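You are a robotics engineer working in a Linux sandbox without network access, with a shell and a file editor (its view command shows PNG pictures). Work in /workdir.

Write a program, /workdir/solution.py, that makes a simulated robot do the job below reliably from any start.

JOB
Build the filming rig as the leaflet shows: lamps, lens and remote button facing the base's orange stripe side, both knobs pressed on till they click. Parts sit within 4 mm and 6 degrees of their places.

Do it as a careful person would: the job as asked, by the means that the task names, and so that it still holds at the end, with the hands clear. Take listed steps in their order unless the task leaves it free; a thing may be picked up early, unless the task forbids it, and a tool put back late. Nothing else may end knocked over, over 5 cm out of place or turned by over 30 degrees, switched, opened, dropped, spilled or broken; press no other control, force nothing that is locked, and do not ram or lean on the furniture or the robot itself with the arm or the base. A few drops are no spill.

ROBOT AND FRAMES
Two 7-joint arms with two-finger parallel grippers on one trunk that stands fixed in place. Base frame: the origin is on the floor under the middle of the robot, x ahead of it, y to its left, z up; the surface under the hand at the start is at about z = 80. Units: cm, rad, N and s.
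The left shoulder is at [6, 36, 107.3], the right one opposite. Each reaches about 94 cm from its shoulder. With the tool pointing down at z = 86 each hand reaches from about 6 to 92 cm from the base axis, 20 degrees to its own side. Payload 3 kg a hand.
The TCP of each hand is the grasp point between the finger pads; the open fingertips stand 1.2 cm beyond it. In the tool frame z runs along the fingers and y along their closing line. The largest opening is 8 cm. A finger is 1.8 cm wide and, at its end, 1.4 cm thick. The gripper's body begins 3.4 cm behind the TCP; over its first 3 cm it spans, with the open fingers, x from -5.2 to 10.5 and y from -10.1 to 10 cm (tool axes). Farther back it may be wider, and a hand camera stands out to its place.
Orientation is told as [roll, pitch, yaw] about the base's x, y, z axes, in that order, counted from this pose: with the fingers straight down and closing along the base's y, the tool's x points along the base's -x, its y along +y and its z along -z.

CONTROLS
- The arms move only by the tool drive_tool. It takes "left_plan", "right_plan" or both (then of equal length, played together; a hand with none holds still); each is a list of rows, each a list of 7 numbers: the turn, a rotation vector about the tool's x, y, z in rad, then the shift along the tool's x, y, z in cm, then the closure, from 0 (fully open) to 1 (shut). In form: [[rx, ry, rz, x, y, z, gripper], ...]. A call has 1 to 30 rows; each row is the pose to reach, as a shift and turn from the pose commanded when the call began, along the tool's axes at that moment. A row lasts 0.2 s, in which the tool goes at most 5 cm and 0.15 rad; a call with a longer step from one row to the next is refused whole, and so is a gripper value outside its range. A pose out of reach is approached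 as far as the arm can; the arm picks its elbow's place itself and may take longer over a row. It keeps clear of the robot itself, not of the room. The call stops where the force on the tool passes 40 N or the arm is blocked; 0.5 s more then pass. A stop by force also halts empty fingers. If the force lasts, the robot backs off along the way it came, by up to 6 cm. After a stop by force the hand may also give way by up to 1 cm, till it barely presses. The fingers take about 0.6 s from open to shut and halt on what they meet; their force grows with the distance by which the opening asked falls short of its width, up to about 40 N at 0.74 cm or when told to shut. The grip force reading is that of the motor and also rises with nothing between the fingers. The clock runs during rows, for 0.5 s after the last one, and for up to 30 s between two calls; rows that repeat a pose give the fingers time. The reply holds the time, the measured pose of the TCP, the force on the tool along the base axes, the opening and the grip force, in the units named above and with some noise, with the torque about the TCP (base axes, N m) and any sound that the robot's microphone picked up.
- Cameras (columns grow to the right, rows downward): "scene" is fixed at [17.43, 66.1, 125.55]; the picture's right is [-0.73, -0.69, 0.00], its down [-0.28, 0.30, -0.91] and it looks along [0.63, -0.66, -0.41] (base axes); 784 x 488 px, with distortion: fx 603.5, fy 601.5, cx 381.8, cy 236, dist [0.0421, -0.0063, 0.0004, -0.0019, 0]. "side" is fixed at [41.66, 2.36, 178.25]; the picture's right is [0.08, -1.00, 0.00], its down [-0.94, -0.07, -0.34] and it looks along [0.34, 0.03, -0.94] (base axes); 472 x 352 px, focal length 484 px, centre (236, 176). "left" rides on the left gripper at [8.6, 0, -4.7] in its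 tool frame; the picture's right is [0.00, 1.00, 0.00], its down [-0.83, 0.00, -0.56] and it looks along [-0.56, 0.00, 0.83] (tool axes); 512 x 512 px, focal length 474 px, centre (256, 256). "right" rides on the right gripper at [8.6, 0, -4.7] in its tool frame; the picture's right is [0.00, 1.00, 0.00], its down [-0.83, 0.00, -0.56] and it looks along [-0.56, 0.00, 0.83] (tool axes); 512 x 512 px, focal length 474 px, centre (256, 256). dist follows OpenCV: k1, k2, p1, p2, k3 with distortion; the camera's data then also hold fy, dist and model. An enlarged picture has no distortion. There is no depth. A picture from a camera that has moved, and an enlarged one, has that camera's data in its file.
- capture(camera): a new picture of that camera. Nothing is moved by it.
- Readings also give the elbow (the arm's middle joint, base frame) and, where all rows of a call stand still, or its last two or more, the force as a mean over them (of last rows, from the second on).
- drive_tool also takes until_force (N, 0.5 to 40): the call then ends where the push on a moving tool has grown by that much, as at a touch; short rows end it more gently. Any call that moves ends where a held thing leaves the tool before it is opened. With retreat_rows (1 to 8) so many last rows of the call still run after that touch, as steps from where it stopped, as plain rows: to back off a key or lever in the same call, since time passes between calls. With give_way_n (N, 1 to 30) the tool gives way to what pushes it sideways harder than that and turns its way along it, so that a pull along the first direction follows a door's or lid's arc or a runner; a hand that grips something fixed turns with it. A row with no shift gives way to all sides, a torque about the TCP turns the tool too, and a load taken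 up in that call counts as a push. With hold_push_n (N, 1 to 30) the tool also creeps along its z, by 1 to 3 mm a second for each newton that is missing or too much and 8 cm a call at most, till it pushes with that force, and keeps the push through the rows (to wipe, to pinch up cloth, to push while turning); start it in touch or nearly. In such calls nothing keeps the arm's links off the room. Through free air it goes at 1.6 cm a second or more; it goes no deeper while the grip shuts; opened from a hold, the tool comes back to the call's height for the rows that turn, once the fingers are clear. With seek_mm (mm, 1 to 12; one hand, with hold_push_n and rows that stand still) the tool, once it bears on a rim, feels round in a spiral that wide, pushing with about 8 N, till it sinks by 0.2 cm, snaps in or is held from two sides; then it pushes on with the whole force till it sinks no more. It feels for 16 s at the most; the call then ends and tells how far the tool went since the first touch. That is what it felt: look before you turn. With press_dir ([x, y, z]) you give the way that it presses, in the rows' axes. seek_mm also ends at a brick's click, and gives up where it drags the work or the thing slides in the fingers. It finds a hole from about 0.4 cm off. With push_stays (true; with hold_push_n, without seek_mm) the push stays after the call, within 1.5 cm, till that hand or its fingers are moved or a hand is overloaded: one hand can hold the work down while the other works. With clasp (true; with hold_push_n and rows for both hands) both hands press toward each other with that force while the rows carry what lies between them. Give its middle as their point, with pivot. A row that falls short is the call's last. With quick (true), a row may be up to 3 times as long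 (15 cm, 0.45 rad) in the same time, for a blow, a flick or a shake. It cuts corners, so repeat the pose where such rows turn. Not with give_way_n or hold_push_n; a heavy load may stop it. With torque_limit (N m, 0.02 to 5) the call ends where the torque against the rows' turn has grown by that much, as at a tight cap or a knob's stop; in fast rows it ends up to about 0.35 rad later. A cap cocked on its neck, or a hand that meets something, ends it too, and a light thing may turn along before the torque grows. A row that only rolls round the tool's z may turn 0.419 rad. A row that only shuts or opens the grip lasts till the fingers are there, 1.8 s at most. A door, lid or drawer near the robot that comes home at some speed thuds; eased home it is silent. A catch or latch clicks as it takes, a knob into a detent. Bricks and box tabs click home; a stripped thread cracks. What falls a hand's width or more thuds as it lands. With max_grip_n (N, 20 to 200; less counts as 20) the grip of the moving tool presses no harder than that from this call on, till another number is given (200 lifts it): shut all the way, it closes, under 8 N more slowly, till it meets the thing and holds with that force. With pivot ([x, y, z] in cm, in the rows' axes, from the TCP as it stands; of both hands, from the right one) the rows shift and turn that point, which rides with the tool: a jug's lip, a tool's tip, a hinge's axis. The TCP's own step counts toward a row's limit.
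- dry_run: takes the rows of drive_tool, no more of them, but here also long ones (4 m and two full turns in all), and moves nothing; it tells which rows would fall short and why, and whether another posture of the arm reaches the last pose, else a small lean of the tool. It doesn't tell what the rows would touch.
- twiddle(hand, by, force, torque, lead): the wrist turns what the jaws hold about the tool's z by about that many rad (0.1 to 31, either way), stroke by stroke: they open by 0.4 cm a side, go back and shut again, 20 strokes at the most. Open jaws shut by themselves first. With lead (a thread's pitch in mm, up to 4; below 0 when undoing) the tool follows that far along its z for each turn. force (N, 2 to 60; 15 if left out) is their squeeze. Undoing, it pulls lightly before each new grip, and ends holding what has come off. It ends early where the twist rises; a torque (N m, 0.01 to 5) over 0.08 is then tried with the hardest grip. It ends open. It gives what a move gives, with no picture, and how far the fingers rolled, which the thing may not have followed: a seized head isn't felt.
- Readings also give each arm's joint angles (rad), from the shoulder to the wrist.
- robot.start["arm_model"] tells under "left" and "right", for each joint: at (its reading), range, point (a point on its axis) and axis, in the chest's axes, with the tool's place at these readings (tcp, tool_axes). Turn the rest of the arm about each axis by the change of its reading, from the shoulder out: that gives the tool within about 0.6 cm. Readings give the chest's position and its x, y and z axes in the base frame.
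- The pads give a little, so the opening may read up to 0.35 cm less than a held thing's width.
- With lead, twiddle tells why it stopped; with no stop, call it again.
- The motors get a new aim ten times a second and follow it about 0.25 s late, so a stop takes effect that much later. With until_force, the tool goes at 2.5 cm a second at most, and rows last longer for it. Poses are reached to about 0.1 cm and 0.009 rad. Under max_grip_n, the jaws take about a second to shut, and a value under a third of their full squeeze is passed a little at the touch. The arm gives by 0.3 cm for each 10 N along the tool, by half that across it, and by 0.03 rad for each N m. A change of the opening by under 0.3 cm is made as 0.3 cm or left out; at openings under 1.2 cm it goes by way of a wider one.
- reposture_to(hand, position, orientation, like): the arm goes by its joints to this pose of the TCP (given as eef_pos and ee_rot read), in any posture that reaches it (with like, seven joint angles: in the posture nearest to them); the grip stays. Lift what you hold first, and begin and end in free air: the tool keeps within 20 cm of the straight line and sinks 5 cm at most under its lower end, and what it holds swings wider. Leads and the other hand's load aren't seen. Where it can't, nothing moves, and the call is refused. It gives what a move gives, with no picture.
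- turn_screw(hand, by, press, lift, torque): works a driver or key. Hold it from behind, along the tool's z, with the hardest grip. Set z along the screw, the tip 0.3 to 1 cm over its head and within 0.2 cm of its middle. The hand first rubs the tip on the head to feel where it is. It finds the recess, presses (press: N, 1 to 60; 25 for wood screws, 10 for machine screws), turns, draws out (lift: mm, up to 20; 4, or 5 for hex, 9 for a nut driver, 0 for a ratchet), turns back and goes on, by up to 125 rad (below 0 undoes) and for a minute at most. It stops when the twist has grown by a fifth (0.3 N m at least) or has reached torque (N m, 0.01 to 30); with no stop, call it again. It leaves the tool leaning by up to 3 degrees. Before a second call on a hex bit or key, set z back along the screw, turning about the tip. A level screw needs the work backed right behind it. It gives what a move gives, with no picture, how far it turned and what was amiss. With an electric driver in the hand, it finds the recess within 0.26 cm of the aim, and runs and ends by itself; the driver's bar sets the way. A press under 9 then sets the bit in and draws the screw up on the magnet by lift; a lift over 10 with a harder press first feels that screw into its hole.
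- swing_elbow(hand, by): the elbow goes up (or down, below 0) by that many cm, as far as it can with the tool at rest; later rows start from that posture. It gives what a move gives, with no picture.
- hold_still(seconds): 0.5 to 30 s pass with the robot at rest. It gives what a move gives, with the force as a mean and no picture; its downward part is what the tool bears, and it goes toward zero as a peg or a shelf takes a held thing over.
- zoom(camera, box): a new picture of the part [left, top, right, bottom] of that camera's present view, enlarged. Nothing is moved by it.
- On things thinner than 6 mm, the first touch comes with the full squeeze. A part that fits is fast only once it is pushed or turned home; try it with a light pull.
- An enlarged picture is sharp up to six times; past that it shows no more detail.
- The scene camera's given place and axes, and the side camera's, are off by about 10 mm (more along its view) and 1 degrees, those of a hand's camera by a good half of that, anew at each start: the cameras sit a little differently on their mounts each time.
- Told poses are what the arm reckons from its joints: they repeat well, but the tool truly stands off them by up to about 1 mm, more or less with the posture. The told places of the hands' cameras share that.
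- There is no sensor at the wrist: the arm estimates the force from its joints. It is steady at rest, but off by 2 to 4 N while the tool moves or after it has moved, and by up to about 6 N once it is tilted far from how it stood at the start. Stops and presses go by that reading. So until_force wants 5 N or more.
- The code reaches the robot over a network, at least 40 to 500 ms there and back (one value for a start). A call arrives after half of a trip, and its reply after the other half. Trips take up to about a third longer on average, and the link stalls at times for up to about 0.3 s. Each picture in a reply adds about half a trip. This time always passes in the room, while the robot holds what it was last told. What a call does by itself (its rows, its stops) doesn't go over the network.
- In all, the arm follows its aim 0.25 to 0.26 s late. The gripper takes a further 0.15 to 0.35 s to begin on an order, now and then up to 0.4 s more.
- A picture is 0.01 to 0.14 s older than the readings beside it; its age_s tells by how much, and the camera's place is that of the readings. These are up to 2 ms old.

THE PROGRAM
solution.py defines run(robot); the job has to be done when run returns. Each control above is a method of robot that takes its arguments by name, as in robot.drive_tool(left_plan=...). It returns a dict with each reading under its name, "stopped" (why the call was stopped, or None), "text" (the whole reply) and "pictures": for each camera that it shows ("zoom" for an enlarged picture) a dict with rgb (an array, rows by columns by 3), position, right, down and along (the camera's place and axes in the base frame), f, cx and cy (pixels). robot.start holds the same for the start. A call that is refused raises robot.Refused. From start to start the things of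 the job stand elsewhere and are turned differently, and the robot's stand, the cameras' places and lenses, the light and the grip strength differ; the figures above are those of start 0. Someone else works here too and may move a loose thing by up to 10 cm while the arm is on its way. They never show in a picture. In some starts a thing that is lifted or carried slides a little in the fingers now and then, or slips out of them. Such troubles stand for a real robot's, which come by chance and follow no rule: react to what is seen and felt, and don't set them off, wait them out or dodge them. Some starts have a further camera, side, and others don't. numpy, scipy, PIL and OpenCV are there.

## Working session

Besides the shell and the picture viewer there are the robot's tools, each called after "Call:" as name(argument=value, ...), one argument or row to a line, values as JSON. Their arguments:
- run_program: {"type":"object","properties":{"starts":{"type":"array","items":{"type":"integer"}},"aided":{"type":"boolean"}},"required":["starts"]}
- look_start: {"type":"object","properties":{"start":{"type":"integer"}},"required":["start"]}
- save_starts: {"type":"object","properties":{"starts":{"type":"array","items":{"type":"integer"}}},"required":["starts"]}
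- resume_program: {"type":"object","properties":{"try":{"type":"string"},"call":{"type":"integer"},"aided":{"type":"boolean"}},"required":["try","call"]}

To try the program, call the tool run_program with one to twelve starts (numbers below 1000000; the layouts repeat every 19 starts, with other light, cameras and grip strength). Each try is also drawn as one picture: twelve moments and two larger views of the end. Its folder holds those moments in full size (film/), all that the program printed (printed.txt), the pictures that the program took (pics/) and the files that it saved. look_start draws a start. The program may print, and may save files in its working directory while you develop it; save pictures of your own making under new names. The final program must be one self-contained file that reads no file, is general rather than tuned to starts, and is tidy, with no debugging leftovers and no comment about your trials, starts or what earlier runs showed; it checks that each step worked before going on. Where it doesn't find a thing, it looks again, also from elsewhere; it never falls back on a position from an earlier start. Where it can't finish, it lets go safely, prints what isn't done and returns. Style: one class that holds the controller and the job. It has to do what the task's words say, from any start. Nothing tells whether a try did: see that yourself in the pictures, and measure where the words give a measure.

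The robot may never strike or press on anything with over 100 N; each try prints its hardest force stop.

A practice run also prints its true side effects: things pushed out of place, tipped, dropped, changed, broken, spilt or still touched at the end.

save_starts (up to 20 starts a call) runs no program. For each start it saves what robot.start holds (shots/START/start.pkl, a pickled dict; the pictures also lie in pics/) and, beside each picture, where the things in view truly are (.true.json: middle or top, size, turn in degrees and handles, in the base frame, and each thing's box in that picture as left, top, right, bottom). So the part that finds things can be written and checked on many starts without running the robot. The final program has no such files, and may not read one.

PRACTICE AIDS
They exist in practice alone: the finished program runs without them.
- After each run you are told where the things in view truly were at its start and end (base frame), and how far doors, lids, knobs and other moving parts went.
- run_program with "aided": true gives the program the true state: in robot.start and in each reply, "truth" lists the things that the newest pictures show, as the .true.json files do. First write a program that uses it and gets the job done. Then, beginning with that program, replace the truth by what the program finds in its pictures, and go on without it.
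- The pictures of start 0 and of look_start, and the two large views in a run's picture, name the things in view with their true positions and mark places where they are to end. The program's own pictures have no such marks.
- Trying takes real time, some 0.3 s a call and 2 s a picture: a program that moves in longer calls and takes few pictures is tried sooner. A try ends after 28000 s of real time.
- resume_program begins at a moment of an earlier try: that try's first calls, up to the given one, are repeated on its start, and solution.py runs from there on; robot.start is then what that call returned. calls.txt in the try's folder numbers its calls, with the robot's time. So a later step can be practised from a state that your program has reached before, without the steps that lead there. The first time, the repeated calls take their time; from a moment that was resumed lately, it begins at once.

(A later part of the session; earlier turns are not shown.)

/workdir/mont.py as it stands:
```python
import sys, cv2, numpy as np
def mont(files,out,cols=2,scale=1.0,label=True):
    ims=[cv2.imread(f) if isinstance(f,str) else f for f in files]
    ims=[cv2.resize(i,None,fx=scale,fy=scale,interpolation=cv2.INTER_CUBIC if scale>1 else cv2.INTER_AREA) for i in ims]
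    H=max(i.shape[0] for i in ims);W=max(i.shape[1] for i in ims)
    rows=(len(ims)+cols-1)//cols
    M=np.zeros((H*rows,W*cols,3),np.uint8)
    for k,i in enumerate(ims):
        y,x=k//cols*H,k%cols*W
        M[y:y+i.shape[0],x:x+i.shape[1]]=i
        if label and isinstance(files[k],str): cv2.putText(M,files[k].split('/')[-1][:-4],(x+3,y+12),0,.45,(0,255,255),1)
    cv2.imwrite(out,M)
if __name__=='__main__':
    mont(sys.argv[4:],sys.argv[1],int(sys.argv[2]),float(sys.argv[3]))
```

Call:
run_program(
  starts=[0,2,3,6,16,18],
  aided=true,
)

```text
start 0: the program ran to its end; ended at 688 s after 338 calls; force stops 0; side effects: none; picture: runs/017_start0/film.png
truly, at the start (base frame, cm): rig base middle [77.3, 5.0, 82.5], turned -90.0 degrees; long post middle [67.3, 25.5, 86.4], turned -90.0 degrees; long post middle [79.3, 25.5, 86.4], turned -90.0 degrees; short post middle [73.3, 25.5, 84.4], turned -90.0 degrees; lamp head middle [68.0, 34.0, 84.0], turned -90.0 degrees; battery pack middle [66.8, -25.0, 83.1], turned -90.0 degrees; orange filter middle [82.0, -16.5, 84.8], turned -90.0 degrees; lamp head middle [78.0, 34.0, 84.0], turned -90.0 degrees; battery pack middle [57.2, -18.2, 80.8], turned -93.0 degrees; blue filter middle [75.5, -16.5, 84.8], turned -90.0 degrees; camera cradle middle [86.8, 36.0, 82.2], turned -90.0 degrees; pocket camera middle [74.9, -28.0, 82.8], turned -90.0 degrees; stick microphone middle [85.3, 25.5, 84.5], turned -90.0 degrees; microphone windshield middle [83.8, -28.0, 82.6], turned -90.0 degrees; shutter remote middle [68.8, -16.5, 83.5], turned -90.0 degrees; lamp knob middle [59.5, 36.6, 81.0], turned -54.0 degrees
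truly, at the end (base frame, cm): rig base middle [77.3, 5.0, 82.5], turned -90.0 degrees; long post middle [79.2, 16.0, 87.6], turned -90.0 degrees; long post middle [79.2, -6.0, 87.6], turned -90.0 degrees; short post middle [79.1, 5.0, 85.6], turned -180.0 degrees; lamp head middle [80.1, -6.1, 94.4], turned -90.0 degrees; battery pack middle [81.6, -6.0, 93.8], turned -90.0 degrees; orange filter middle [77.9, 16.0, 95.3], turned -90.0 degrees; lamp head middle [80.0, 16.0, 94.4], turned -90.0 degrees; battery pack middle [81.5, 16.0, 93.8], turned 90.0 degrees; blue filter middle [78.1, -6.0, 95.3], turned -90.0 degrees; camera cradle middle [79.1, 5.0, 89.0], turned -90.0 degrees; pocket camera middle [78.7, 5.0, 91.9], turned -90.0 degrees; stick microphone middle [74.7, 10.6, 85.7], turned -105.0 degrees; microphone windshield middle [74.7, 10.6, 88.7], turned -97.0 degrees; shutter remote middle [74.7, -0.6, 84.7], turned -90.0 degrees; lamp knob middle [79.8, -6.1, 97.9], turned 126.0 degrees
Setback: the long post slipped out of the fingers.
The rig is built.
time 687.7 done 16

start 2: the program ran to its end; ended at 1129 s after 339 calls; force stops 0; side effects: none; picture: runs/017_start2/film.png
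truly, at the start (base frame, cm): rig base middle [77.3, 5.0, 82.5], turned -90.0 degrees; long post middle [67.3, 25.5, 86.4], turned -90.0 degrees; long post middle [79.3, 25.5, 86.4], turned -90.0 degrees; short post middle [73.3, 25.5, 84.4], turned -90.0 degrees; lamp head middle [53.5, 16.5, 83.5], turned -77.0 degrees; battery pack middle [55.9, -19.9, 82.6], turned 52.0 degrees; orange filter middle [82.0, -16.5, 84.8], turned -90.0 degrees; lamp head middle [78.0, 34.0, 84.0], turned -90.0 degrees; battery pack middle [66.8, -31.0, 83.1], turned -90.0 degrees; blue filter middle [75.5, -16.5, 84.8], turned -90.0 degrees; camera cradle middle [86.8, 36.0, 82.2], turned -90.0 degrees; pocket camera middle [74.9, -28.0, 82.8], turned -90.0 degrees; stick microphone middle [85.3, 25.5, 84.5], turned -90.0 degrees; microphone windshield middle [83.8, -28.0, 82.6], turned -90.0 degrees; shutter remote middle [68.8, -16.5, 83.5], turned -90.0 degrees; lamp knob middle [67.3, 41.0, 81.2], turned -90.0 degrees
truly, at the end (base frame, cm): rig base middle [77.3, 5.0, 82.5], turned -90.0 degrees; long post middle [79.1, -6.0, 87.6], turned -90.0 degrees; long post middle [79.1, 16.0, 87.6], turned -90.0 degrees; short post middle [79.1, 5.0, 85.6], turned 180.0 degrees; lamp head middle [53.5, 16.5, 83.5], turned -77.0 degrees; battery pack middle [55.9, -19.9, 82.6], turned 52.0 degrees; orange filter middle [82.0, -16.5, 84.8], turned -90.0 degrees; lamp head middle [78.0, 34.0, 84.0], turned -90.0 degrees; battery pack middle [66.8, -31.0, 83.1], turned -90.0 degrees; blue filter middle [75.1, -16.4, 84.8], turned -90.0 degrees; camera cradle middle [79.1, 5.0, 89.0], turned -91.0 degrees; pocket camera middle [73.9, -7.9, 83.9], turned -116.0 degrees; stick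 microphone middle [74.7, 10.6, 85.7], turned -91.0 degrees; microphone windshield middle [74.7, 10.6, 88.7], turned -97.0 degrees; shutter remote middle [74.8, -0.7, 84.7], turned -90.0 degrees; lamp knob middle [67.3, 41.0, 81.2], turned -90.0 degrees
Setback: the camera slipped out of the fingers.
Setback: no grasp brings the camera to its place.
Setback: no grasp brings the camera to its place.
Setback: no grasp brings the camera to its place.
Setback: no grasp brings the camera to its place.
Setback: no grasp brings the camera to its place.
Stopped: the camera is not to be found.
Not done: camera, right lamp, left lamp, right battery, left battery, orange filter, blue filter, right knob, left knob.
time 1128.6 done 7

start 3: the program ran to its end; ended at 676 s after 313 calls; force stops 0; side effects: none; picture: runs/017_start3/film.png
truly, at the start (base frame, cm): rig base middle [67.3, 5.0, 82.5], turned -90.0 degrees; long post middle [57.3, 25.5, 86.4], turned -90.0 degrees; long post middle [69.3, 25.5, 86.4], turned -90.0 degrees; short post middle [63.3, 25.5, 84.4], turned -90.0 degrees; lamp head middle [58.0, 34.0, 84.0], turned -90.0 degrees; battery pack middle [56.8, -25.0, 83.1], turned -90.0 degrees; orange filter middle [72.0, -16.5, 84.8], turned -90.0 degrees; lamp head middle [68.0, 34.0, 84.0], turned -90.0 degrees; battery pack middle [56.8, -31.0, 83.1], turned -90.0 degrees; blue filter middle [65.5, -16.5, 84.8], turned -90.0 degrees; camera cradle middle [76.8, 36.0, 82.2], turned -90.0 degrees; pocket camera middle [64.9, -28.0, 82.8], turned -90.0 degrees; stick microphone middle [75.3, 25.5, 84.5], turned -90.0 degrees; microphone windshield middle [73.8, -28.0, 82.6], turned -90.0 degrees; shutter remote middle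 [58.8, -16.5, 83.5], turned -90.0 degrees; lamp knob middle [57.3, 41.0, 81.2], turned -90.0 degrees
truly, at the end (base frame, cm): rig base middle [67.3, 5.0, 82.5], turned -90.0 degrees; long post middle [69.2, -6.0, 87.6], turned -90.0 degrees; long post middle [69.2, 16.0, 87.6], turned -90.0 degrees; short post middle [69.1, 5.0, 85.6], turned 180.0 degrees; lamp head middle [70.1, 16.0, 94.4], turned -90.0 degrees; battery pack middle [71.6, -6.1, 93.8], turned -90.0 degrees; orange filter middle [68.1, 16.0, 95.3], turned -90.0 degrees; lamp head middle [70.1, -6.0, 94.4], turned -90.0 degrees; battery pack middle [71.7, 16.0, 93.8], turned -90.0 degrees; blue filter middle [68.0, -6.1, 95.3], turned -90.0 degrees; camera cradle middle [69.1, 5.0, 89.0], turned -91.0 degrees; pocket camera middle [68.7, 4.9, 91.9], turned -91.0 degrees; stick microphone middle [64.7, 10.6, 85.7], turned -137.0 degrees; microphone windshield middle [64.7, 10.7, 88.7], turned -48.0 degrees; shutter remote middle [64.7, -0.6, 84.7], turned -90.0 degrees; lamp knob middle [69.8, -6.0, 97.9], turned -104.0 degrees
The rig is built.
time 675.7 done 16

start 6: the program ran to its end; ended at 550 s after 288 calls; force stops 0; side effects: none; picture: runs/017_start6/film.png
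truly, at the start (base frame, cm): rig base middle [67.3, -15.0, 82.5], turned -90.0 degrees; long post middle [57.3, 5.5, 86.4], turned -90.0 degrees; long post middle [69.3, 5.5, 86.4], turned -90.0 degrees; short post middle [63.3, 5.5, 84.4], turned -90.0 degrees; lamp head middle [58.0, 14.0, 84.0], turned -90.0 degrees; battery pack middle [45.3, -41.1, 82.6], turned 26.0 degrees; orange filter middle [72.0, -36.5, 84.8], turned -90.0 degrees; lamp head middle [68.0, 14.0, 84.0], turned -90.0 degrees; battery pack middle [56.8, -51.0, 83.1], turned -90.0 degrees; blue filter middle [65.5, -36.5, 84.8], turned -90.0 degrees; camera cradle middle [76.8, 16.0, 82.2], turned -90.0 degrees; pocket camera middle [64.9, -48.0, 82.8], turned -90.0 degrees; stick microphone middle [75.3, 5.5, 84.5], turned -90.0 degrees; microphone windshield middle [73.8, -48.0, 82.6], turned -90.0 degrees; shutter remote middle [58.8, -36.5, 83.5], turned -90.0 degrees; lamp knob middle [57.3, 21.0, 81.2], turned -90.0 degrees
truly, at the end (base frame, cm): rig base middle [67.3, -15.0, 82.5], turned -90.0 degrees; long post middle [69.2, -26.0, 87.6], turned 180.0 degrees; long post middle [69.2, -4.0, 87.6], turned -90.0 degrees; short post middle [69.1, -15.0, 85.6], turned 180.0 degrees; lamp head middle [70.1, -26.0, 94.4], turned -90.0 degrees; battery pack middle [71.6, -4.0, 93.8], turned 90.0 degrees; orange filter middle [68.1, -3.9, 95.3], turned -90.0 degrees; lamp head middle [70.1, -4.0, 94.4], turned -90.0 degrees; battery pack middle [71.7, -26.0, 93.8], turned -90.0 degrees; blue filter middle [68.1, -26.0, 95.3], turned -90.0 degrees; camera cradle middle [69.1, -15.0, 89.0], turned 89.0 degrees; pocket camera middle [68.8, -15.0, 91.9], turned -91.0 degrees; stick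 microphone middle [64.7, -9.4, 85.7], turned -94.0 degrees; microphone windshield middle [64.7, -9.4, 88.7], turned -46.0 degrees; shutter remote middle [64.7, -20.7, 84.7], turned -90.0 degrees; lamp knob middle [69.8, -26.0, 97.9], turned -153.0 degrees
The rig is built.
time 550.2 done 16

start 16: the program ran to its end; ended at 687 s after 320 calls; force stops 0; side effects: none; picture: runs/017_start16/film.png
truly, at the start (base frame, cm): rig base middle [77.3, 0.0, 82.5], turned -90.0 degrees; long post middle [67.3, 20.5, 86.4], turned -90.0 degrees; long post middle [79.3, 20.5, 86.4], turned -90.0 degrees; short post middle [73.3, 20.5, 84.4], turned -90.0 degrees; lamp head middle [68.0, 29.0, 84.0], turned -90.0 degrees; battery pack middle [66.8, -30.0, 83.1], turned -90.0 degrees; orange filter middle [82.0, -21.5, 84.8], turned -90.0 degrees; lamp head middle [78.0, 29.0, 84.0], turned -90.0 degrees; battery pack middle [54.4, -29.8, 82.6], turned 164.0 degrees; blue filter middle [75.5, -21.5, 84.8], turned -90.0 degrees; camera cradle middle [86.8, 31.0, 82.2], turned -90.0 degrees; pocket camera middle [74.9, -33.0, 82.8], turned -90.0 degrees; stick microphone middle [85.3, 20.5, 84.5], turned -90.0 degrees; microphone windshield middle [83.8, -33.0, 82.6], turned -90.0 degrees; shutter remote middle [68.8, -21.5, 83.5], turned -90.0 degrees; lamp knob middle [67.3, 36.0, 81.2], turned -90.0 degrees
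truly, at the end (base frame, cm): rig base middle [77.3, 0.0, 82.5], turned -90.0 degrees; long post middle [79.2, -11.0, 87.6], turned -90.0 degrees; long post middle [79.2, 11.0, 87.6], turned -90.0 degrees; short post middle [79.1, 0.0, 85.6], turned 180.0 degrees; lamp head middle [80.0, 11.0, 94.4], turned -90.0 degrees; battery pack middle [81.7, -11.0, 93.8], turned -90.0 degrees; orange filter middle [77.9, 11.0, 95.3], turned -90.0 degrees; lamp head middle [80.1, -11.0, 94.4], turned -90.0 degrees; battery pack middle [81.5, 11.0, 93.8], turned -90.0 degrees; blue filter middle [78.1, -10.9, 95.3], turned -90.0 degrees; camera cradle middle [79.1, 0.0, 89.0], turned -90.0 degrees; pocket camera middle [78.7, 0.1, 91.9], turned -90.0 degrees; stick microphone middle [74.7, 5.6, 85.7], turned -147.0 degrees; microphone windshield middle [74.6, 5.6, 88.7], turned -62.0 degrees; shutter remote middle [74.7, -5.6, 84.7], turned -90.0 degrees; lamp knob middle [79.6, 11.0, 97.9], turned -96.0 degrees
The rig is built.
time 687.2 done 16

start 18: the program ran to its end; ended at 723 s after 292 calls; force stops 0; side effects: none; picture: runs/017_start18/film.png
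truly, at the start (base frame, cm): rig base middle [67.3, 0.0, 82.5], turned -90.0 degrees; long post middle [57.3, 20.5, 86.4], turned -90.0 degrees; long post middle [69.3, 20.5, 86.4], turned -90.0 degrees; short post middle [63.3, 20.5, 84.4], turned -90.0 degrees; lamp head middle [58.0, 29.0, 84.0], turned -90.0 degrees; battery pack middle [56.8, -30.0, 83.1], turned -90.0 degrees; orange filter middle [72.0, -21.5, 84.8], turned -90.0 degrees; lamp head middle [68.0, 29.0, 84.0], turned -90.0 degrees; battery pack middle [40.5, -21.5, 82.6], turned 16.0 degrees; blue filter middle [65.5, -21.5, 84.8], turned -90.0 degrees; camera cradle middle [76.8, 31.0, 82.2], turned -90.0 degrees; pocket camera middle [64.9, -33.0, 82.8], turned -90.0 degrees; stick microphone middle [75.3, 20.5, 84.5], turned -90.0 degrees; microphone windshield middle [73.8, -33.0, 82.6], turned -90.0 degrees; shutter remote middle [58.8, -21.5, 83.5], turned -90.0 degrees; lamp knob middle [48.6, 36.9, 80.9], turned 82.0 degrees
truly, at the end (base frame, cm): rig base middle [67.3, 0.0, 82.5], turned -90.0 degrees; long post middle [69.2, -11.0, 87.6], turned 180.0 degrees; long post middle [69.2, 11.0, 87.6], turned -90.0 degrees; short post middle [69.1, 0.0, 85.6], turned 180.0 degrees; lamp head middle [70.1, -11.0, 94.4], turned -90.0 degrees; battery pack middle [71.7, -11.1, 93.8], turned -90.0 degrees; orange filter middle [68.1, 11.1, 95.3], turned -90.0 degrees; lamp head middle [70.2, 11.0, 94.4], turned -90.0 degrees; battery pack middle [71.7, 11.0, 93.8], turned 90.0 degrees; blue filter middle [68.1, -11.1, 95.3], turned -90.0 degrees; camera cradle middle [69.2, 0.0, 89.0], turned -90.0 degrees; pocket camera middle [68.8, 0.0, 91.9], turned -90.0 degrees; stick microphone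 middle [64.7, 5.6, 85.7], turned -84.0 degrees; microphone windshield middle [64.7, 5.6, 88.7], turned -69.0 degrees; shutter remote middle [64.7, -5.7, 84.7], turned -90.0 degrees; lamp knob middle [69.8, 11.0, 97.9], turned -63.0 degrees
The rig is built.
time 723.1 done 16
```

```bash
cd /workdir && awk '/PLAN camera/{f=1} f' runs/017_start2/trace.txt | grep -vE "  obs|  trk|drive . [0-9]+  .*w 8" | cut -c1-210 | head -60
```

```text
[ 326.2 c139] PLAN camera right cost 3.1 w5.38  [-0.3  0.   3.4] [ -0. -15.] 0 15.9 -> [ -0. -14.] -1 1.0 cpu 0.7
[ 326.2 c140] drive r 12  [72.95, -27.84, 90.42] F [0.3, -0.2, 2.1] w 6.64 j [0.0, 0.5, 0.1, 1.9, -0.1, 0.5, 0.2] 
[ 329.8 c141] picture 40
[ 329.8 c142] drive r 2  [74.42, -28.04, 86.18] F [-0.6, 1.2, -0.3] w 6.64 j [0.1, 0.6, 0.1, 1.9, -0.2, 0.4, 0.2] 
[ 332.2 c143] drive r 6 {'until_force': 10} [75.07, -27.99, 83.69] F [1.6, 0.7, 1.3] w 6.64 j [0.1, 0.7, 0.1, 1.8, -0.2, 0.4, 0.2] 
[ 334.3 c144] drive r 1  [75.07, -28.01, 83.71] F [1.1, 0.0, 1.4] w 5.39 j [0.1, 0.7, 0.1, 1.8, -0.2, 0.4, 0.2] 
[ 336.1 c145] drive r 2  [75.08, -28.04, 86.3] F [1.2, 0.9, 3.0] w 5.34 j [0.1, 0.6, 0.1, 1.8, -0.2, 0.4, 0.2] 
[ 337.3 c145] < take True
[ 337.3 c146] drive r 14  [77.26, -7.37, 98.38] F [2.1, -0.1, -0.4] w 0.0 j [0.3, 0.7, 0.1, 1.4, -0.2, 0.9, 0.5] stopped in row 9 (right hand): the held thing left
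[ 340.2 c146] EXC in insert RuntimeError('the camera slipped out of the fingers')
[ 340.2 c146] EXC in advance RuntimeError('the camera slipped out of the fingers')
[ 340.2 c147] drive r 9 {'until_force': 20} [76.25, -7.36, 102.25] F [0.4, 0.5, 0.7] w 0.0 j [0.3, 0.6, 0.1, 1.4, -0.2, 0.9, 0.5] 
[ 345.8 c149] picture 41
[ 350.7 c151] picture 42
[ 350.7 c151] INSPECTED open ['camera', 'right lamp', 'left lamp'] lost ['camera']
[ 350.7 c151] < recover 
[ 355.4 c153] picture 43
[ 359.5 c155] picture 44
[ 359.5 c155] FOUND camera [73.85 -7.8  83.7 ] [-24.1 -76.2 -15.5] cpu 10
[ 359.5 c155] EXC in plan RuntimeError('no grasp brings the camera to its place')
[ 359.5 c155] EXC in advance RuntimeError('no grasp brings the camera to its place')
[ 359.5 c156] drive r 9 {'until_force': 20} [65.09, -0.49, 113.24] F [0.2, 1.1, 0.6] w 8.0 j [0.4, 0.4, 0.1, 1.3, -0.1, 1.4, 1.1] 
[ 376.1 c158] picture 45
[ 381.0 c160] picture 46
[ 381.0 c160] INSPECTED open ['camera', 'right lamp', 'left lamp'] lost ['camera']
[ 381.0 c160] < recover 
[ 385.8 c162] picture 47
[ 389.8 c164] picture 48
[ 389.8 c164] FOUND camera [73.84 -7.78 83.74] [-24.4 -76.3 -15.6] cpu 10
[ 389.8 c164] EXC in plan RuntimeError('no grasp brings the camera to its place')
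[ 389.8 c164] EXC in advance RuntimeError('no grasp brings the camera to its place')
[ 389.8 c165] drive r 9 {'until_force': 20} [61.77, -0.89, 113.22] F [0.9, 0.5, 0.2] w 8.0 j [0.4, 0.3, 0.2, 1.5, -0.1, 1.3, 1.1] 
[ 405.6 c167] picture 49
[ 410.5 c169] picture 50
[ 410.5 c169] INSPECTED open ['camera', 'right lamp', 'left lamp'] lost ['camera']
[ 410.5 c169] < recover 
[ 415.9 c171] picture 51
[ 420.0 c173] picture 52
[ 431.7 c175] drive l 11  [64.13, 12.17, 108.09] F [0.1, -0.1, -0.6] w 7.97 j [-0.6, 0.5, 1.1, 1.7, -0.5, 1.2, 0.2] 
[ 435.2 c176] picture 53
[ 435.2 c177] drive l 11  [64.1, -1.99, 108.13] F [1.2, 0.6, 0.0] w 7.97 j [-0.0, 0.6, 0.9, 1.4, -0.5, 1.4, 1.3] 
[ 439.1 c178] picture 54
[ 439.1 c179] drive l 12  [39.91, 45.01, 114.03] F [-0.8, 0.4, -1.7] w 7.97 j [-0.6, -0.7, 0.3, 2.5, 0.2, 1.3, -0.4] 
[ 455.2 c181] picture 55
[ 459.1 c183] picture 56
[ 471.4 c185] drive l 10  [42.19, 12.19, 108.11] F [-0.3, 0.7, 0.4] w 7.97 j [-0.3, -0.5, 0.8, 2.4, 0.4, 1.1, -0.3] 
[ 474.4 c186] picture 57
[ 474.4 c187] drive l 11  [42.16, -1.94, 108.12] F [-0.5, 0.6, 0.7] w 7.97 j [-0.7, -0.5, 1.3, 2.1, 0.5, 1.2, 1.0] 
[ 478.3 c188] picture 58
[ 478.3 c188] FOUND camera [83.37 -1.46 83.31] [ 20.  116.5 -36.7] cpu 37
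[ 478.3 c188] EXC in plan RuntimeError('no grasp brings the camera to its place')
[ 478.3 c188] EXC in advance RuntimeError('no grasp brings the camera to its place')
[ 478.3 c189] drive l 9 {'until_force': 20} [42.1, -1.93, 112.09] F [0.1, -0.6, -1.5] w 7.97 j [-0.6, -0.5, 1.3, 2.0, 0.5, 1.3, 1.0] 
[ 492.1 c190] drive l 14  [69.85, 19.29, 112.76] F [0.4, -0.1, -0.3] w 7.97 j [-0.6, 0.6, 1.2, 1.5, -0.6, 1.4, -0.3] 
[ 495.8 c191] picture 59
[ 495.8 c192] drive l 16  [67.19, -7.31, 112.67] F [-0.3, 0.6, 0.8] w 7.97 j [0.3, 0.9, 0.7, 0.7, -0.5, 1.7, 1.7] 
[ 500.8 c193] picture 60
[ 500.8 c193] INSPECTED open ['camera', 'right lamp', 'left lamp'] lost ['camera']
[ 500.8 c193] < recover 
[ 500.8 c194] drive l 13  [39.87, 44.98, 114.05] F [0.4, -1.5, 0.2] w 7.97 j [-0.6, -0.7, 0.2, 2.5, 0.2, 1.3, -0.4] 
```

View /workdir/runs/017_start2/film.png

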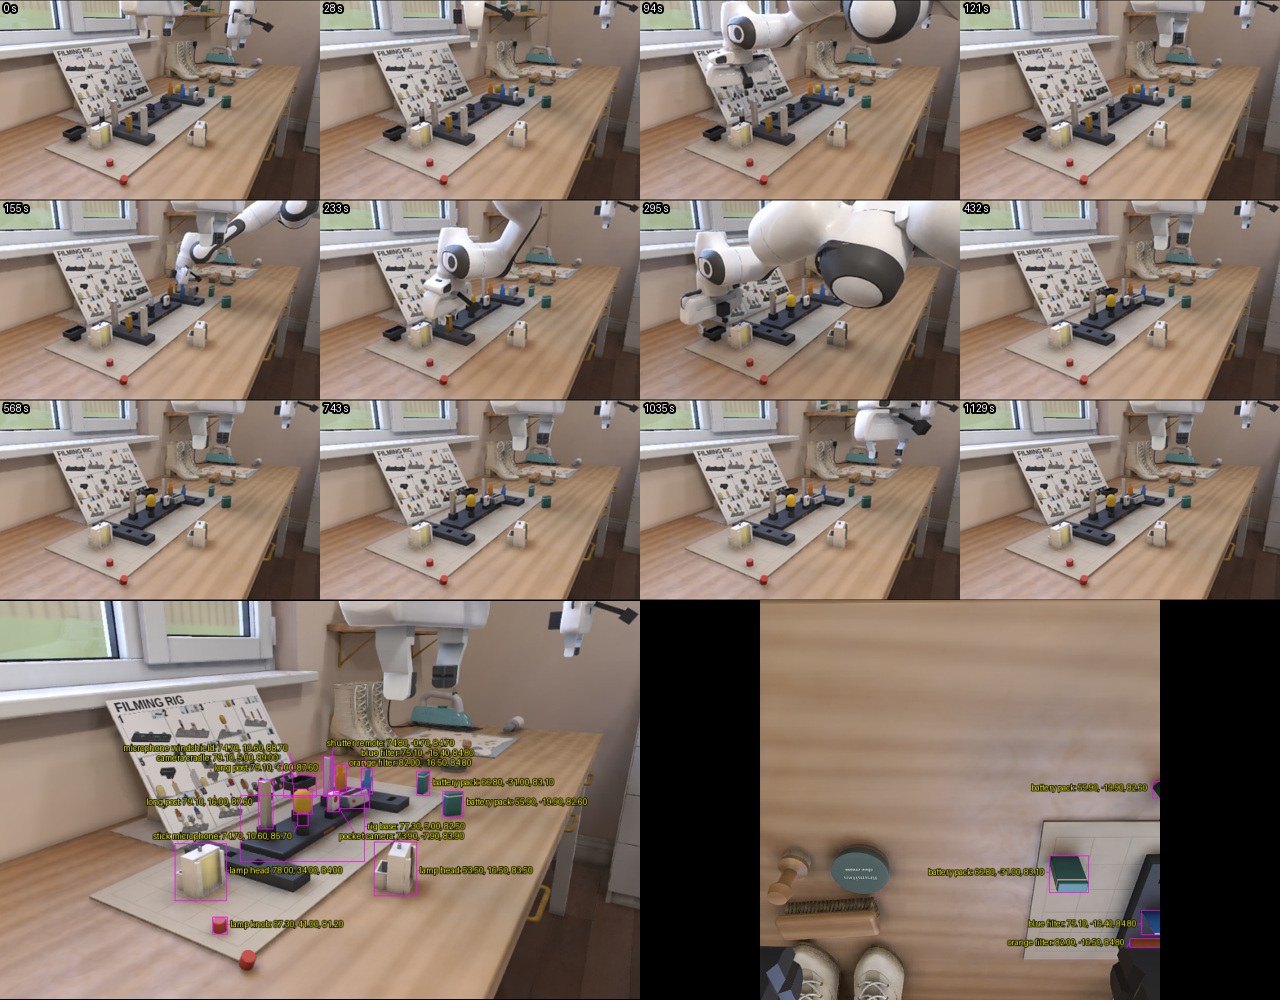

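```bash
cd /workdir && grep -B4 -A22 "EXC in [a-z_]* RuntimeError('the long post slipped" runs/017_start0/trace.txt | grep -vE "  obs" | cut -c1-200 | head -40; for s in 0 3 6 16 18; do echo == $s; grep -E "PLAN.*STATION|FOUND|EXC in adv|seek|< (take|insert) False|repos|dry" runs/017_start$s/trace.txt | cut -c1-170; done
```

```text
[ 163.2 c80] drive l 1  [67.49, 25.48, 90.15] F [0.9, -1.2, -0.4] w 1.56 j [-0.2, 0.4, 0.3, 2.2, -0.6, 0.2, 0.7] 
[ 164.5 c81] drive l 2  [67.46, 25.46, 92.59] F [1.7, 0.2, -2.2] w 1.56 j [-0.2, 0.3, 0.3, 2.2, -0.6, 0.3, 0.6] 
[ 165.5 c81] < take True
[ 165.5 c82] drive l 14  [68.74, 21.98, 102.27] F [1.0, -0.2, 0.2] w 0.0 j [-0.2, 0.2, 0.5, 2.1, -0.4, 0.5, 0.5] stopped in row 4 (left hand): the held thing left 
[ 167.3 c82] EXC in insert RuntimeError('the long post slipped out of the fingers')
[ 167.3 c82] EXC in advance RuntimeError('the long post slipped out of the fingers')
[ 167.3 c83] drive l 9 {'until_force': 20} [67.17, 22.03, 105.88] F [2.0, -1.5, -1.6] w 0.0 j [-0.2, 0.1, 0.5, 2.1, -0.3, 0.6, 0.4] 
[ 169.7 c84] drive l 11  [70.03, 19.78, 113.73] F [1.1, -0.1, -0.7] w 7.98 j [-0.2, 0.4, 0.6, 1.5, -0.2, 1.4, -0.5] 
[ 172.5 c85] picture 25
[ 172.5 c86] drive l 16  [66.76, -7.26, 113.85] F [0.4, -0.8, -0.6] w 7.98 j [0.5, 0.8, 0.3, 0.7, -0.2, 1.6, 1.6] 
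[ 176.7 c87] picture 26
[ 176.7 c87]   trk base True err [ 0.07 -0.01 -0.03] tilt 0/0
[ 176.7 c87]   trk base True err [ 0.03 -0.08 -0.08] tilt 0/0
[ 176.7 c87]   trk remote True err [ 0.02 -0.09 -0.06] tilt 0/0
[ 176.7 c87]   trk remote True err [-0.   -0.1  -0.06] tilt 0/0
[ 176.7 c87]   trk windshield True err [ 0.12 -0.04 -0.07] tilt 0/0
[ 176.7 c87]   trk windshield True err [ 0.09 -0.08 -0.09] tilt 0/0
[ 176.7 c87] INSPECTED open ['right post', 'short post', 'left post'] lost ['long post']
[ 176.7 c87] < recover 
[ 176.7 c88] drive l 15  [58.0, 31.75, 108.99] F [0.9, -0.1, -0.7] w 7.98 j [-0.2, -0.1, 0.3, 2.1, 0.0, 1.1, -0.6] 
[ 181.8 c89] picture 27
[ 181.8 c90] drive l 12  [55.83, 15.23, 108.93] F [1.4, -0.1, -0.9] w 7.98 j [-0.1, -0.0, 0.5, 2.1, 0.0, 1.1, 0.9] 
== 0
[ 167.3 c82] EXC in advance RuntimeError('the long post slipped out of the fingers')
[ 185.2 c91] FOUND long post [67.45 21.49 82.75] [-56.  -57.3 -75.6] cpu 9
[ 272.6 c136] drive l 2 {'hold_push_n': 10, 'seek_mm': 3} [79.14, 16.38, 91.48] F [2.4, -2.0, 0.1] w 1.56 j [-0.6, 1.1, 1.0, 1.4, 0.2, 0.9, -1.7] stopped in row 2 (left h
[ 434.7 c219] PLAN left battery right cost 8.3 w3.8 STATION [56.  5. 80.] [-0.7  0.   4.3] [ -1. -24.] -3 33.8 -> [-47. -47.] 135 13.1 cpu 7.6
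[ 503.3 c252] PLAN orange filter right cost 8.4 w0.3 STATION blue filter [0.  0.8 7.9] [15.  4.] 88 1.8 -> [15. -0.] 90 4.3 cpu 1.1
== 3
[ 385.6 c182] PLAN right battery left cost 3.8 w1.6 STATION [47.  5. 80.] [0.  0.  4.2] [-7.  0.] -90 3.0 -> [-5. -5.] -45 31.9 cpu 5.5
[ 449.8 c212] PLAN left battery right cost 3.6 w3.8 STATION [57.  5. 80.] [0.35 0.   4.3 ] [0. 0.] 0 29.2 -> [ 0. -0.] 0 14.9 cpu 3.9
[ 563.2 c266] < insert False
== 6
[ 124.2 c56] drive r 2 {'hold_push_n': 10, 'seek_mm': 3} [64.72, -20.65, 86.32] F [-1.0, 0.0, 1.1] w 2.94 j [0.0, 0.5, 0.2, 2.0, -0.2, 0.7, 0.4] stopped in row 2 (right h
[ 451.6 c241] < insert False
== 16
[ 137.2 c56] drive r 2 {'hold_push_n': 10, 'seek_mm': 3} [74.79, -5.62, 86.38] F [0.9, -1.7, -0.1] w 2.94 j [0.3, 0.9, 0.2, 1.3, -0.2, 1.0, 0.5] stopped in row 2 (right h
[ 330.8 c155] PLAN right lamp left cost 2.3 w5.6 STATION [66.  0. 80.] [0. 0. 5.] [-0. -0.] 0 9.1 -> [ 0. -0.] 0 10.4 cpu 1.7
[ 537.4 c257] < insert False
[ 572.3 c268] PLAN right knob left cost 3.9 w1.8 STATION [57.  0. 80.] [0.  0.  1.7] [ 0. -0.] 2 13.2 -> [ 0. -0.] -30 18.4 cpu 9.7
== 18
[ 500.0 c223] < insert False
[ 512.9 c230] drive r 2 {'hold_push_n': 10, 'seek_mm': 3} [67.85, 9.95, 99.11] F [-0.2, 0.1, 2.5] w 0.22 j [0.5, 0.8, 0.2, 1.1, -0.0, 1.2, -0.9] stopped in row 2 (right h
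[ 539.1 c242] < insert False
[ 679.0 c283] drive l 2 {'hold_push_n': 10, 'seek_mm': 3} [68.63, 11.0, 98.72] F [2.3, -0.2, 7.3] w 1.67 j [-2.0, -0.4, 2.3, 2.2, -0.4, -0.0, 0.9]  the left tool went sin
```

```bash
cd /workdir && cat dev/off.py; cat dev/kin.py | head -60
```

```text
"""offline helpers: rebuild the builder from a run's log"""
import pickle, glob, sys, types, os
sys.path.insert(0,'/workdir')
import numpy as np, cv2
np.set_printoptions(precision=3, suppress=True, linewidth=200)
G = {}
exec(''.join(open(f).read() for f in sorted(glob.glob('/workdir/src/[a-e]_*.py'))), G)
globals().update({k: v for k, v in G.items() if not k.startswith('__')})
from mont import mont
def rundir(r):
    return r if os.path.isdir(r) else sorted(glob.glob(f'/workdir/runs/*{r}'))[-1]
def load(r): return pickle.load(open(rundir(r) + '/log.pkl', 'rb'))
def builder(state):
    b = RigBuilder.__new__(RigBuilder)
    b.floor = state['floor']; b.failed_moves = []; b.mirages = []; b.rig = {}; b.things = []
    for t in state['things']:
        st = next((s for s in STEPS if s.name == t['step']), None)
        b.things.append(Record(kind=t['kind'], form=SHAPES[t['kind']], pose=t['pose'], cov=t['cov'], lost=t['lost'], step=st))
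        if st: b.rig[st.name] = b.things[-1]
        if t['kind'] == 'base': b.rig['base'] = b.things[-1]
    b.racks = [t for t in b.things if t.kind.endswith('rack')]
    b.hands = [Record(**h) for h in state['hands']]
    for h in b.hands: h.load = b.things[h.load] if isinstance(h.load, int) and h.load is not None and h.load is not False else None
    if state['mat'] is not None:
        b.mat = Record(form=SHAPES['mat'], pose=state['mat'], lost=False)
        b.room = [b.mat, *surroundings(b.mat.pose)]
    b.working = b.hands[0]
    return b
def pic(e, hands=None):
    d = dict(e['data']); d['rgb'] = cv2.imdecode(d['jpg'], 1)
    p = picture_from(d); p.rgb = d['rgb']
    h = Record(**next(h for h in (hands or e['state']['hands']) if h['name'] == e['cam']))
    p.hand, p.opening = h, e['width']
    p.tool = RigBuilder.camera_pose(d) @ inverse(h.mount); p.camera = p.tool @ h.eye
    return RigBuilder.located(p)
def draw(p, items, z=2, others=()):
    im = cv2.resize(p.rgb[..., ::-1].copy(), None, fx=z, fy=z, interpolation=cv2.INTER_CUBIC)
    for form, pose, col in items:
        rows = edges_seen(form, apply(inverse(pose), p.camera[:3, 3]))
        pts = apply(pose, rows[:, :3]); pts = pts[shown(p, pts, others)] if len(pts) else pts
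        for u, v in project(p, pts)[0] if len(pts) else []:
            cv2.circle(im, (int(((u + .5) * z - .5) * 16), int(((v + .5) * z - .5) * 16)), 14, col, -1, cv2.LINE_AA, 4)
    return im
def show(r, idx, out, z=1.5, cols=2, crop=None, marks=True):
    L = load(r); ims = []
    for i in idx:
        e = L['log'][i]; p = pic(e, L['end']['hands']); items = []
        for f in e['fits'] if marks else []:
            if f['pose'] is not None and f['kind'] in SHAPES: items.append((SHAPES[f['kind']], f['pose'], (255, 0, 255) if f['q'] > .45 else (255, 0, 0)))
        im = draw(p, items, z)
        if crop: im = im[int(crop[1] * z):int(crop[3] * z), int(crop[0] * z):int(crop[2] * z)].copy()
        cv2.putText(im, str(i), (5, 20), 0, .7, (255, 255, 0), 2); ims.append(im)
    mont(ims, out, cols, 1)
if __name__ == '__main__':
    a = sys.argv
    show(a[1], [int(x) for x in a[2].split()], a[3], float(a[4]) if len(a) > 4 else 1.5, int(a[5]) if len(a) > 5 else 2, [int(x) for x in a[6].split()] if len(a) > 6 and a[6] else None, len(a) <= 7)
import numpy as np,pickle,time
from lib import *
st=pickle.load(open('/workdir/shots/0/start.pkl','rb'))
def skew(a): return np.array([[0,-a[2],a[1]],[a[2],0,-a[0]],[-a[1],a[0],0]])
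class Arm:
    def __init__(s,h):
        m=st['arm_model'][h];s.at=np.array(m['at']);s.lim=np.array(m['range'])
        s.pt=np.array(m['point'])+[0,0,107.3];s.ax=np.array(m['axis']);s.ax/=np.linalg.norm(s.ax,axis=1)[:,None]
        s.tool=T(np.array(m['tool_axes']).T,np.array(m['tcp'])+[0,0,107.3])
    def fk(s,q):
        n=len(q);R=np.tile(np.eye(3),(n,1,1));t=np.zeros((n,3));P=[];A=[]
        for j in range(7):
            P.append(R@s.pt[j]+t);A.append(R@s.ax[j]);K=skew(s.ax[j]);d=(q[:,j]-s.at[j])[:,None,None]
            R=R@(np.eye(3)+np.sin(d)*K+(1-np.cos(d))*K@K);t=P[-1]-R@s.pt[j]
        return R@s.tool[:3,:3],R@s.tool[:3,3]+t,np.stack(P,1),np.stack(A,1)
    def ik(s,M,it=60,margin=.1):
        q=np.tile(s.at,(len(M),1))
        for _ in range(it):
            R,p,P,A=s.fk(q)
            e=np.c_[(M[:,:3,3]-p)/30,Rot.from_matrix(M[:,:3,:3]@R.transpose(0,2,1)).as_rotvec()]
            J=np.concatenate([np.cross(A,p[:,None]-P)/30,A],2)
            n=np.linalg.norm(e,axis=1,keepdims=True)
            dq=J@np.linalg.solve(J.transpose(0,2,1)@J+1e-3*np.eye(6),(e*np.minimum(1,.3/(n+1e-9)))[...,None])
            q=np.clip(q+dq[...,0],s.lim[:,0]+margin,s.lim[:,1]-margin)
        return q,n[:,0]<.003
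if __name__=='__main__':
    for h,sg in(('left',1),('right',-1)):
        a=Arm(h);print(h,a.lim.round(2).tolist())
        for z in (84,92,100):
          for o in((0,0,0),(0,-15,0),(0,-30,0),(0,-45,0),(-20*sg,0,0),(-40*sg,0,0),(0,-30,-90*sg),(0,-45,-90*sg)):
            out=[]
            for y in(36,16,5,-6,-16,-26):
                xs=np.arange(55,100,.5);M=np.array([T(rpy(*o),[x,sg*y,z]) for x in xs])
                q,ok=a.ik(M);out.append(xs[ok].max() if ok.any() else 0)
            print(z,o,out)
        break
```

```bash
cd /workdir && for a in "3 266" "6 241" "16 257" "18 223" "18 242"; do set -- $a; echo "== $1"; grep -E "c$2\]" runs/017_start$1/trace.txt | grep -v base | cut -c1-150; done; echo; grep -E "c13[2-7]\]" runs/017_start0/trace.txt | grep -v base| cut -c1-200
```

```text
== 3
[ 563.2 c266] picture 71
[ 563.2 c266]   obs blue filter q0.83 s0.82 d[-0.02 -0.18 -0.02] [-1.   0.2 -0. ] sd[0.03 0.07 0.09]
[ 563.2 c266]   trk blue filter True err [ 0.07 -0.21 -0.01] tilt 1/1
[ 563.2 c266]   obs lamp q0.57 s0.74 d[ 0.15 -0.02  0.01] [-0.   1.1 -0.4] sd[0.01 0.02 0.05]
[ 563.2 c266]   obs lamp q0.75 s0.79 d[ 0.13 -0.06  0.11] [0.  2.7 0.2] sd[0.01 0.03 0.08]
[ 563.2 c266]   trk lamp True err [ 0.12 -0.19  0.06] tilt 3/3
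[ 563.2 c266] < insert False
== 6
[ 451.6 c241] picture 66
[ 451.6 c241]   obs blue filter q0.90 s0.78 d[ 0.01 -0.01 -0.  ] [ 0.  -0.2  0.6] sd[0.01 0.08 0.09]
[ 451.6 c241]   trk blue filter True err [-0.09  0.18  0.  ] tilt 2/3
[ 451.6 c241]   obs lamp q0.82 s0.75 d[-0.   -0.02  0.02] [ 0.   0.1 -0.1] sd[0.01 0.03 0.05]
[ 451.6 c241]   trk lamp True err [0.01 0.11 0.04] tilt 3/3
[ 451.6 c241] < insert False
== 16
[ 537.4 c257] picture 68
[ 537.4 c257]   obs blue filter q0.81 s0.82 d[ 0.02 -0.05 -0.02] [-0.2 -0.2 -0.1] sd[0.03 0.06 0.06]
[ 537.4 c257]   trk blue filter True err [-0.12 -0.01  0.03] tilt 0/0
[ 537.4 c257]   obs lamp q0.56 s0.81 d[ 0.1  -0.    0.02] [-0.3  0.8 -0.8] sd[0.01 0.02 0.05]
[ 537.4 c257]   obs lamp q0.77 s0.84 d[ 0.08 -0.03  0.13] [-0.2  2.7 -0.4] sd[0.01 0.03 0.08]
[ 537.4 c257]   trk lamp True err [-0.15 -0.1   0.14] tilt 3/3
[ 537.4 c257] < insert False
== 18
[ 500.0 c223] picture 61
[ 500.0 c223]   obs orange filter q0.88 s0.67 d[-0.    0.04 -0.01] [ 0.1  0.  -0. ] sd[0.04 0.09 0.09]
[ 500.0 c223]   trk orange filter True err [ 0.12 -0.13 -0.09] tilt 0/0
[ 500.0 c223]   obs lamp q0.24 s0.85 d[ 0.12 -0.05 -0.06] [ 0.5 -0.7  0.5] sd[0.02 0.04 0.05]
[ 500.0 c223]   obs lamp q0.79 s0.88 d[ 0.13 -0.26  0.05] [0.2 2.3 0.4] sd[0.01 0.04 0.07]
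[ 500.0 c223]   trk lamp True err [ 0.02 -0.26  0.03] tilt 2/3
[ 500.0 c223] < insert False
== 18
[ 539.1 c242] picture 66
[ 539.1 c242]   obs blue filter q0.89 s0.80 d[-0.04  0.03  0.  ] [ 0.1  0.2 -0.1] sd[0.03 0.07 0.08]
[ 539.1 c242]   trk blue filter True err [ 0.04 -0.16 -0.06] tilt 0/0
[ 539.1 c242]   obs lamp q0.43 s0.82 d[ 0.21 -0.04 -0.05] [-0.1  0.4  0.5] sd[0.02 0.02 0.05]
[ 539.1 c242]   obs lamp q0.77 s0.87 d[ 0.23 -0.07  0.12] [-0.   3.6  0.8] sd[0.01 0.03 0.08]
[ 539.1 c242]   trk lamp True err [ 0.05 -0.22  0.07] tilt 3/4
[ 539.1 c242] < insert False

[ 267.2 c132] picture 38
[ 267.2 c132]   obs long post q0.96 s0.66 d[ 0.05 -0.1   0.01] [-0.5 -0.  -0. ] sd[0.02 0.13 0.12]
[ 267.2 c132]   trk long post True err [ 0.04 -0.19  0.06] tilt 178/1
[ 267.2 c133] drive l 9 {'until_force': 10} [79.1, 16.67, 94.78] F [2.0, -2.1, -2.6] w 1.56 j [-0.6, 1.1, 1.0, 1.4, 0.2, 0.9, -1.7] 
[ 270.2 c134] picture 39
[ 270.2 c134]   obs long post q0.95 s0.66 d[-0.01 -0.03  0.  ] [-0.1  0.1 -0. ] sd[0.02 0.12 0.12]
[ 270.2 c134]   trk long post True err [ 0.05 -0.27  0.05] tilt 177/0
[ 270.2 c135] drive l 15 {'until_force': 8} [79.11, 16.73, 93.87] F [0.6, -3.0, -0.4] w 1.56 j [-0.6, 1.1, 1.0, 1.4, 0.2, 0.9, -1.7] stopped in row 6 (left hand): the force on the too
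[ 272.6 c136] drive l 2 {'hold_push_n': 10, 'seek_mm': 3} [79.14, 16.38, 91.48] F [2.4, -2.0, 0.1] w 1.56 j [-0.6, 1.1, 1.0, 1.4, 0.2, 0.9, -1.7] stopped in row 2 (left hand): it sank and bears ag the
[ 283.0 c136] < insert True
[ 283.0 c137] drive l 1  [79.13, 16.35, 91.95] F [2.1, -1.3, -3.1] w 2.74 j [-0.6, 1.1, 1.0, 1.4, 0.2, 0.9, -1.7] 
```

```bash
cd /workdir && grep -E "c2(2[4-9]|3[0-3])\]" runs/017_start18/trace.txt | grep -v base| cut -c1-190; echo;  grep -E "c2(7[0-9]|8[0-8])\]" runs/017_start18/trace.txt | grep -vE "base|obs lamp"| cut -c1-190
```

```text
[ 500.0 c224] PLAN orange filter right cost 1.6 w0.3  [ 0.001 -0.822  7.913] [7. 0.] 90 1.6 -> [7. 2.] 90 3.1 cpu 0.4
[ 500.0 c225] drive r 3  [67.92, 9.65, 109.61] F [0.9, -1.2, 0.4] w 0.22 j [0.5, 0.8, 0.2, 0.8, -0.0, 1.5, -0.9] 
[ 504.1 c226] picture 62
[ 504.1 c226]   obs orange filter q0.87 s0.67 d[-0.01 -0.   -0.01] [-0.1  0.1  0. ] sd[0.04 0.08 0.08]
[ 504.1 c226]   trk orange filter True err [ 0.04 -0.12 -0.12] tilt 2/3
[ 504.1 c226]   obs lamp q0.83 s0.83 d[-0.02 -0.02  0.  ] [-0.2  0.1 -0. ] sd[0.01 0.03 0.06]
[ 504.1 c226]   trk lamp True err [ 0.01 -0.26  0.03] tilt 2/3
[ 504.1 c227] drive r 10 {'until_force': 10} [68.26, 10.07, 106.1] F [0.3, -1.3, 0.4] w 0.22 j [0.5, 0.8, 0.2, 0.9, -0.0, 1.4, -0.9] 
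[ 508.5 c228] picture 63
[ 508.5 c228]   obs orange filter q0.86 s0.67 d[-0.01 -0.   -0.02] [-0.1  0.1  0. ] sd[0.03 0.08 0.08]
[ 508.5 c228]   trk orange filter True err [ 0.08 -0.1  -0.16] tilt 2/3
[ 508.5 c228]   obs lamp q0.86 s0.69 d[ 0.02  0.01 -0.02] [-0.  -0.1 -0. ] sd[0.01 0.03 0.05]
[ 508.5 c228]   trk lamp True err [ 0.03 -0.25  0.01] tilt 2/3
[ 508.5 c229] drive r 29 {'until_force': 8} [68.15, 9.91, 104.47] F [0.0, -0.8, 0.8] w 0.22 j [0.5, 0.8, 0.2, 0.9, -0.0, 1.4, -0.9] stopped in row 10 (right hand): the force on the t
[ 512.9 c230] drive r 2 {'hold_push_n': 10, 'seek_mm': 3} [67.85, 9.95, 99.11] F [-0.2, 0.1, 2.5] w 0.22 j [0.5, 0.8, 0.2, 1.1, -0.0, 1.2, -0.9] stopped in row 2 (right hand): it sank and be
[ 519.1 c230] < insert True
[ 519.1 c231] drive r 1  [67.87, 9.96, 99.53] F [-0.6, 0.2, 0.0] w 1.52 j [0.5, 0.8, 0.2, 1.1, -0.0, 1.2, -0.9] 
[ 520.7 c232] drive r 6  [68.04, 8.96, 106.53] F [0.0, -0.5, -0.4] w 1.52 j [0.5, 0.7, 0.2, 1.0, -0.0, 1.3, -0.9] 
[ 522.9 c233] picture 64
[ 522.9 c233]   obs orange filter q0.93 s0.53 d[ 0.04 -0.01 -0.02] [ 0.4 -0.9 -0.1] sd[0.07 0.09 0.09]
[ 522.9 c233]   trk orange filter True err [ 0.06 -0.18  0.07] tilt 2/2
[ 522.9 c233] DONE orange filter [0. 0. 0.] [0. 0. 0.] abs [67.89 10.76 95.29] [-0.2  2.6 -0.2]

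[ 620.9 c270] drive l 18  [51.8, 20.34, 93.3] F [1.7, -1.6, 1.2] w 2.97 j [0.1, 0.0, 0.0, 2.5, -1.7, 0.0, -0.2] 
[ 648.1 c271] drive l 12  [42.88, 37.65, 86.42] F [1.1, -0.5, 1.3] w 2.97 j [-1.9, 0.7, 1.4, 2.8, -2.8, 0.4, -1.2] 
[ 654.0 c272] picture 74
[ 654.0 c272]   obs knob q0.77 s1.00 d[ 0.08 -0.05 -0.02] [ 0.   0.  -0.2] sd[0.02 0.02 0.13]
[ 654.0 c272]   trk knob True err [ 0.04 -0.07 -0.09] tilt 90/90
[ 654.0 c273] drive l 2  [46.22, 37.2, 83.18] F [0.4, -0.6, 1.3] w 2.97 j [-1.7, 0.9, 1.2, 2.7, -2.8, 0.5, -1.3] 
[ 656.5 c274] drive l 6 {'until_force': 10} [47.9, 37.03, 81.47] F [-0.4, -0.9, 1.4] w 2.97 j [-1.6, 0.9, 1.2, 2.7, -2.8, 0.5, -1.3] 
[ 658.6 c275] drive l 1  [47.9, 37.04, 81.47] F [-0.7, -1.1, 1.0] w 1.69 j [-1.6, 0.9, 1.2, 2.7, -2.8, 0.5, -1.3] 
[ 660.2 c276] drive l 2  [47.88, 37.06, 83.9] F [1.3, -1.0, -0.2] w 1.69 j [-1.7, 0.8, 1.2, 2.7, -2.8, 0.5, -1.3] 
[ 661.5 c276] < take True
[ 661.5 c277] drive l 23  [62.14, 19.63, 103.86] F [1.1, 0.9, 1.3] w 1.69 j [-2.0, -0.0, 2.2, 2.4, -1.2, 0.1, 0.2] 
[ 667.9 c278] drive l 12  [69.27, 10.96, 103.93] F [1.6, -0.3, 1.3] w 1.67 j [-2.0, -0.3, 2.4, 2.1, -0.5, 0.1, 0.9] 
[ 671.2 c279] picture 75
[ 671.2 c279]   obs knob q0.81 s0.50 d[ 0.01 -0.   -0.  ] [-0.1 -0.  -0. ] sd[0.11 0.02 0.02]
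[ 671.2 c279]   trk knob True err [ 0.06  0.08 -0.05] tilt 3/3
[ 671.2 c279]   trk lamp True err [ 0.08  0.03 -0.03] tilt 2/3
[ 671.2 c280] drive l 10 {'until_force': 10} [69.03, 11.23, 100.33] F [1.5, -0.5, 1.9] w 1.67 j [-2.1, -0.4, 2.4, 2.1, -0.5, 0.0, 0.9] 
[ 675.4 c281] picture 76
[ 675.4 c281]   obs knob None
[ 675.4 c281]   trk knob None err [ 0.06  0.13 -0.02] tilt 2/2
[ 675.4 c281]   trk lamp True err [ 0.02  0.06 -0.06] tilt 2/2
[ 675.4 c282] drive l 9 {'until_force': 8} [68.83, 11.17, 99.06] F [1.9, -0.1, -0.6] w 1.67 j [-2.1, -0.4, 2.4, 2.1, -0.5, -0.0, 0.9] stopped in row 7 (left hand): the force on the too
[ 679.0 c283] drive l 2 {'hold_push_n': 10, 'seek_mm': 3} [68.63, 11.0, 98.72] F [2.3, -0.2, 7.3] w 1.67 j [-2.0, -0.4, 2.3, 2.2, -0.4, -0.0, 0.9]  the left tool went since the first touch: 
[ 696.5 c283] < insert True
[ 696.5 c284] drive l 10 {'until_force': 28} [68.61, 11.01, 98.61] F [0.7, 0.3, 4.1] w 1.67 j [-2.0, -0.4, 2.3, 2.2, -0.4, -0.0, 0.9] stopped in row 10 (left hand): the force on the to heard
[ 699.4 c284] < press_knob 
[ 699.4 c285] drive l 1  [68.62, 10.99, 98.58] F [1.7, 0.0, 4.0] w 2.97 j [-2.0, -0.4, 2.3, 2.2, -0.4, -0.0, 0.9] 
[ 701.0 c286] drive l 6  [63.84, 11.13, 103.66] F [1.6, -0.4, 1.3] w 2.97 j [-1.6, -0.3, 2.0, 2.3, -0.5, 0.1, 1.0] 
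[ 703.1 c287] picture 77
[ 703.1 c287]   obs knob None
[ 703.1 c287]   trk knob None err [-0.32  0.07 -0.1 ] tilt 3/2
[ 703.1 c287] DONE left knob [0. 0. 0.] [0. 0. 0.] abs [69.48 11.07 97.8 ] [-0.1  1.8 -0.7]
[ 703.1 c288] drive l 14  [60.91, 13.84, 114.28] F [0.3, -1.0, 0.7] w 7.96 j [-1.9, -0.2, 2.2, 1.8, 0.1, 1.3, -0.6] 
```

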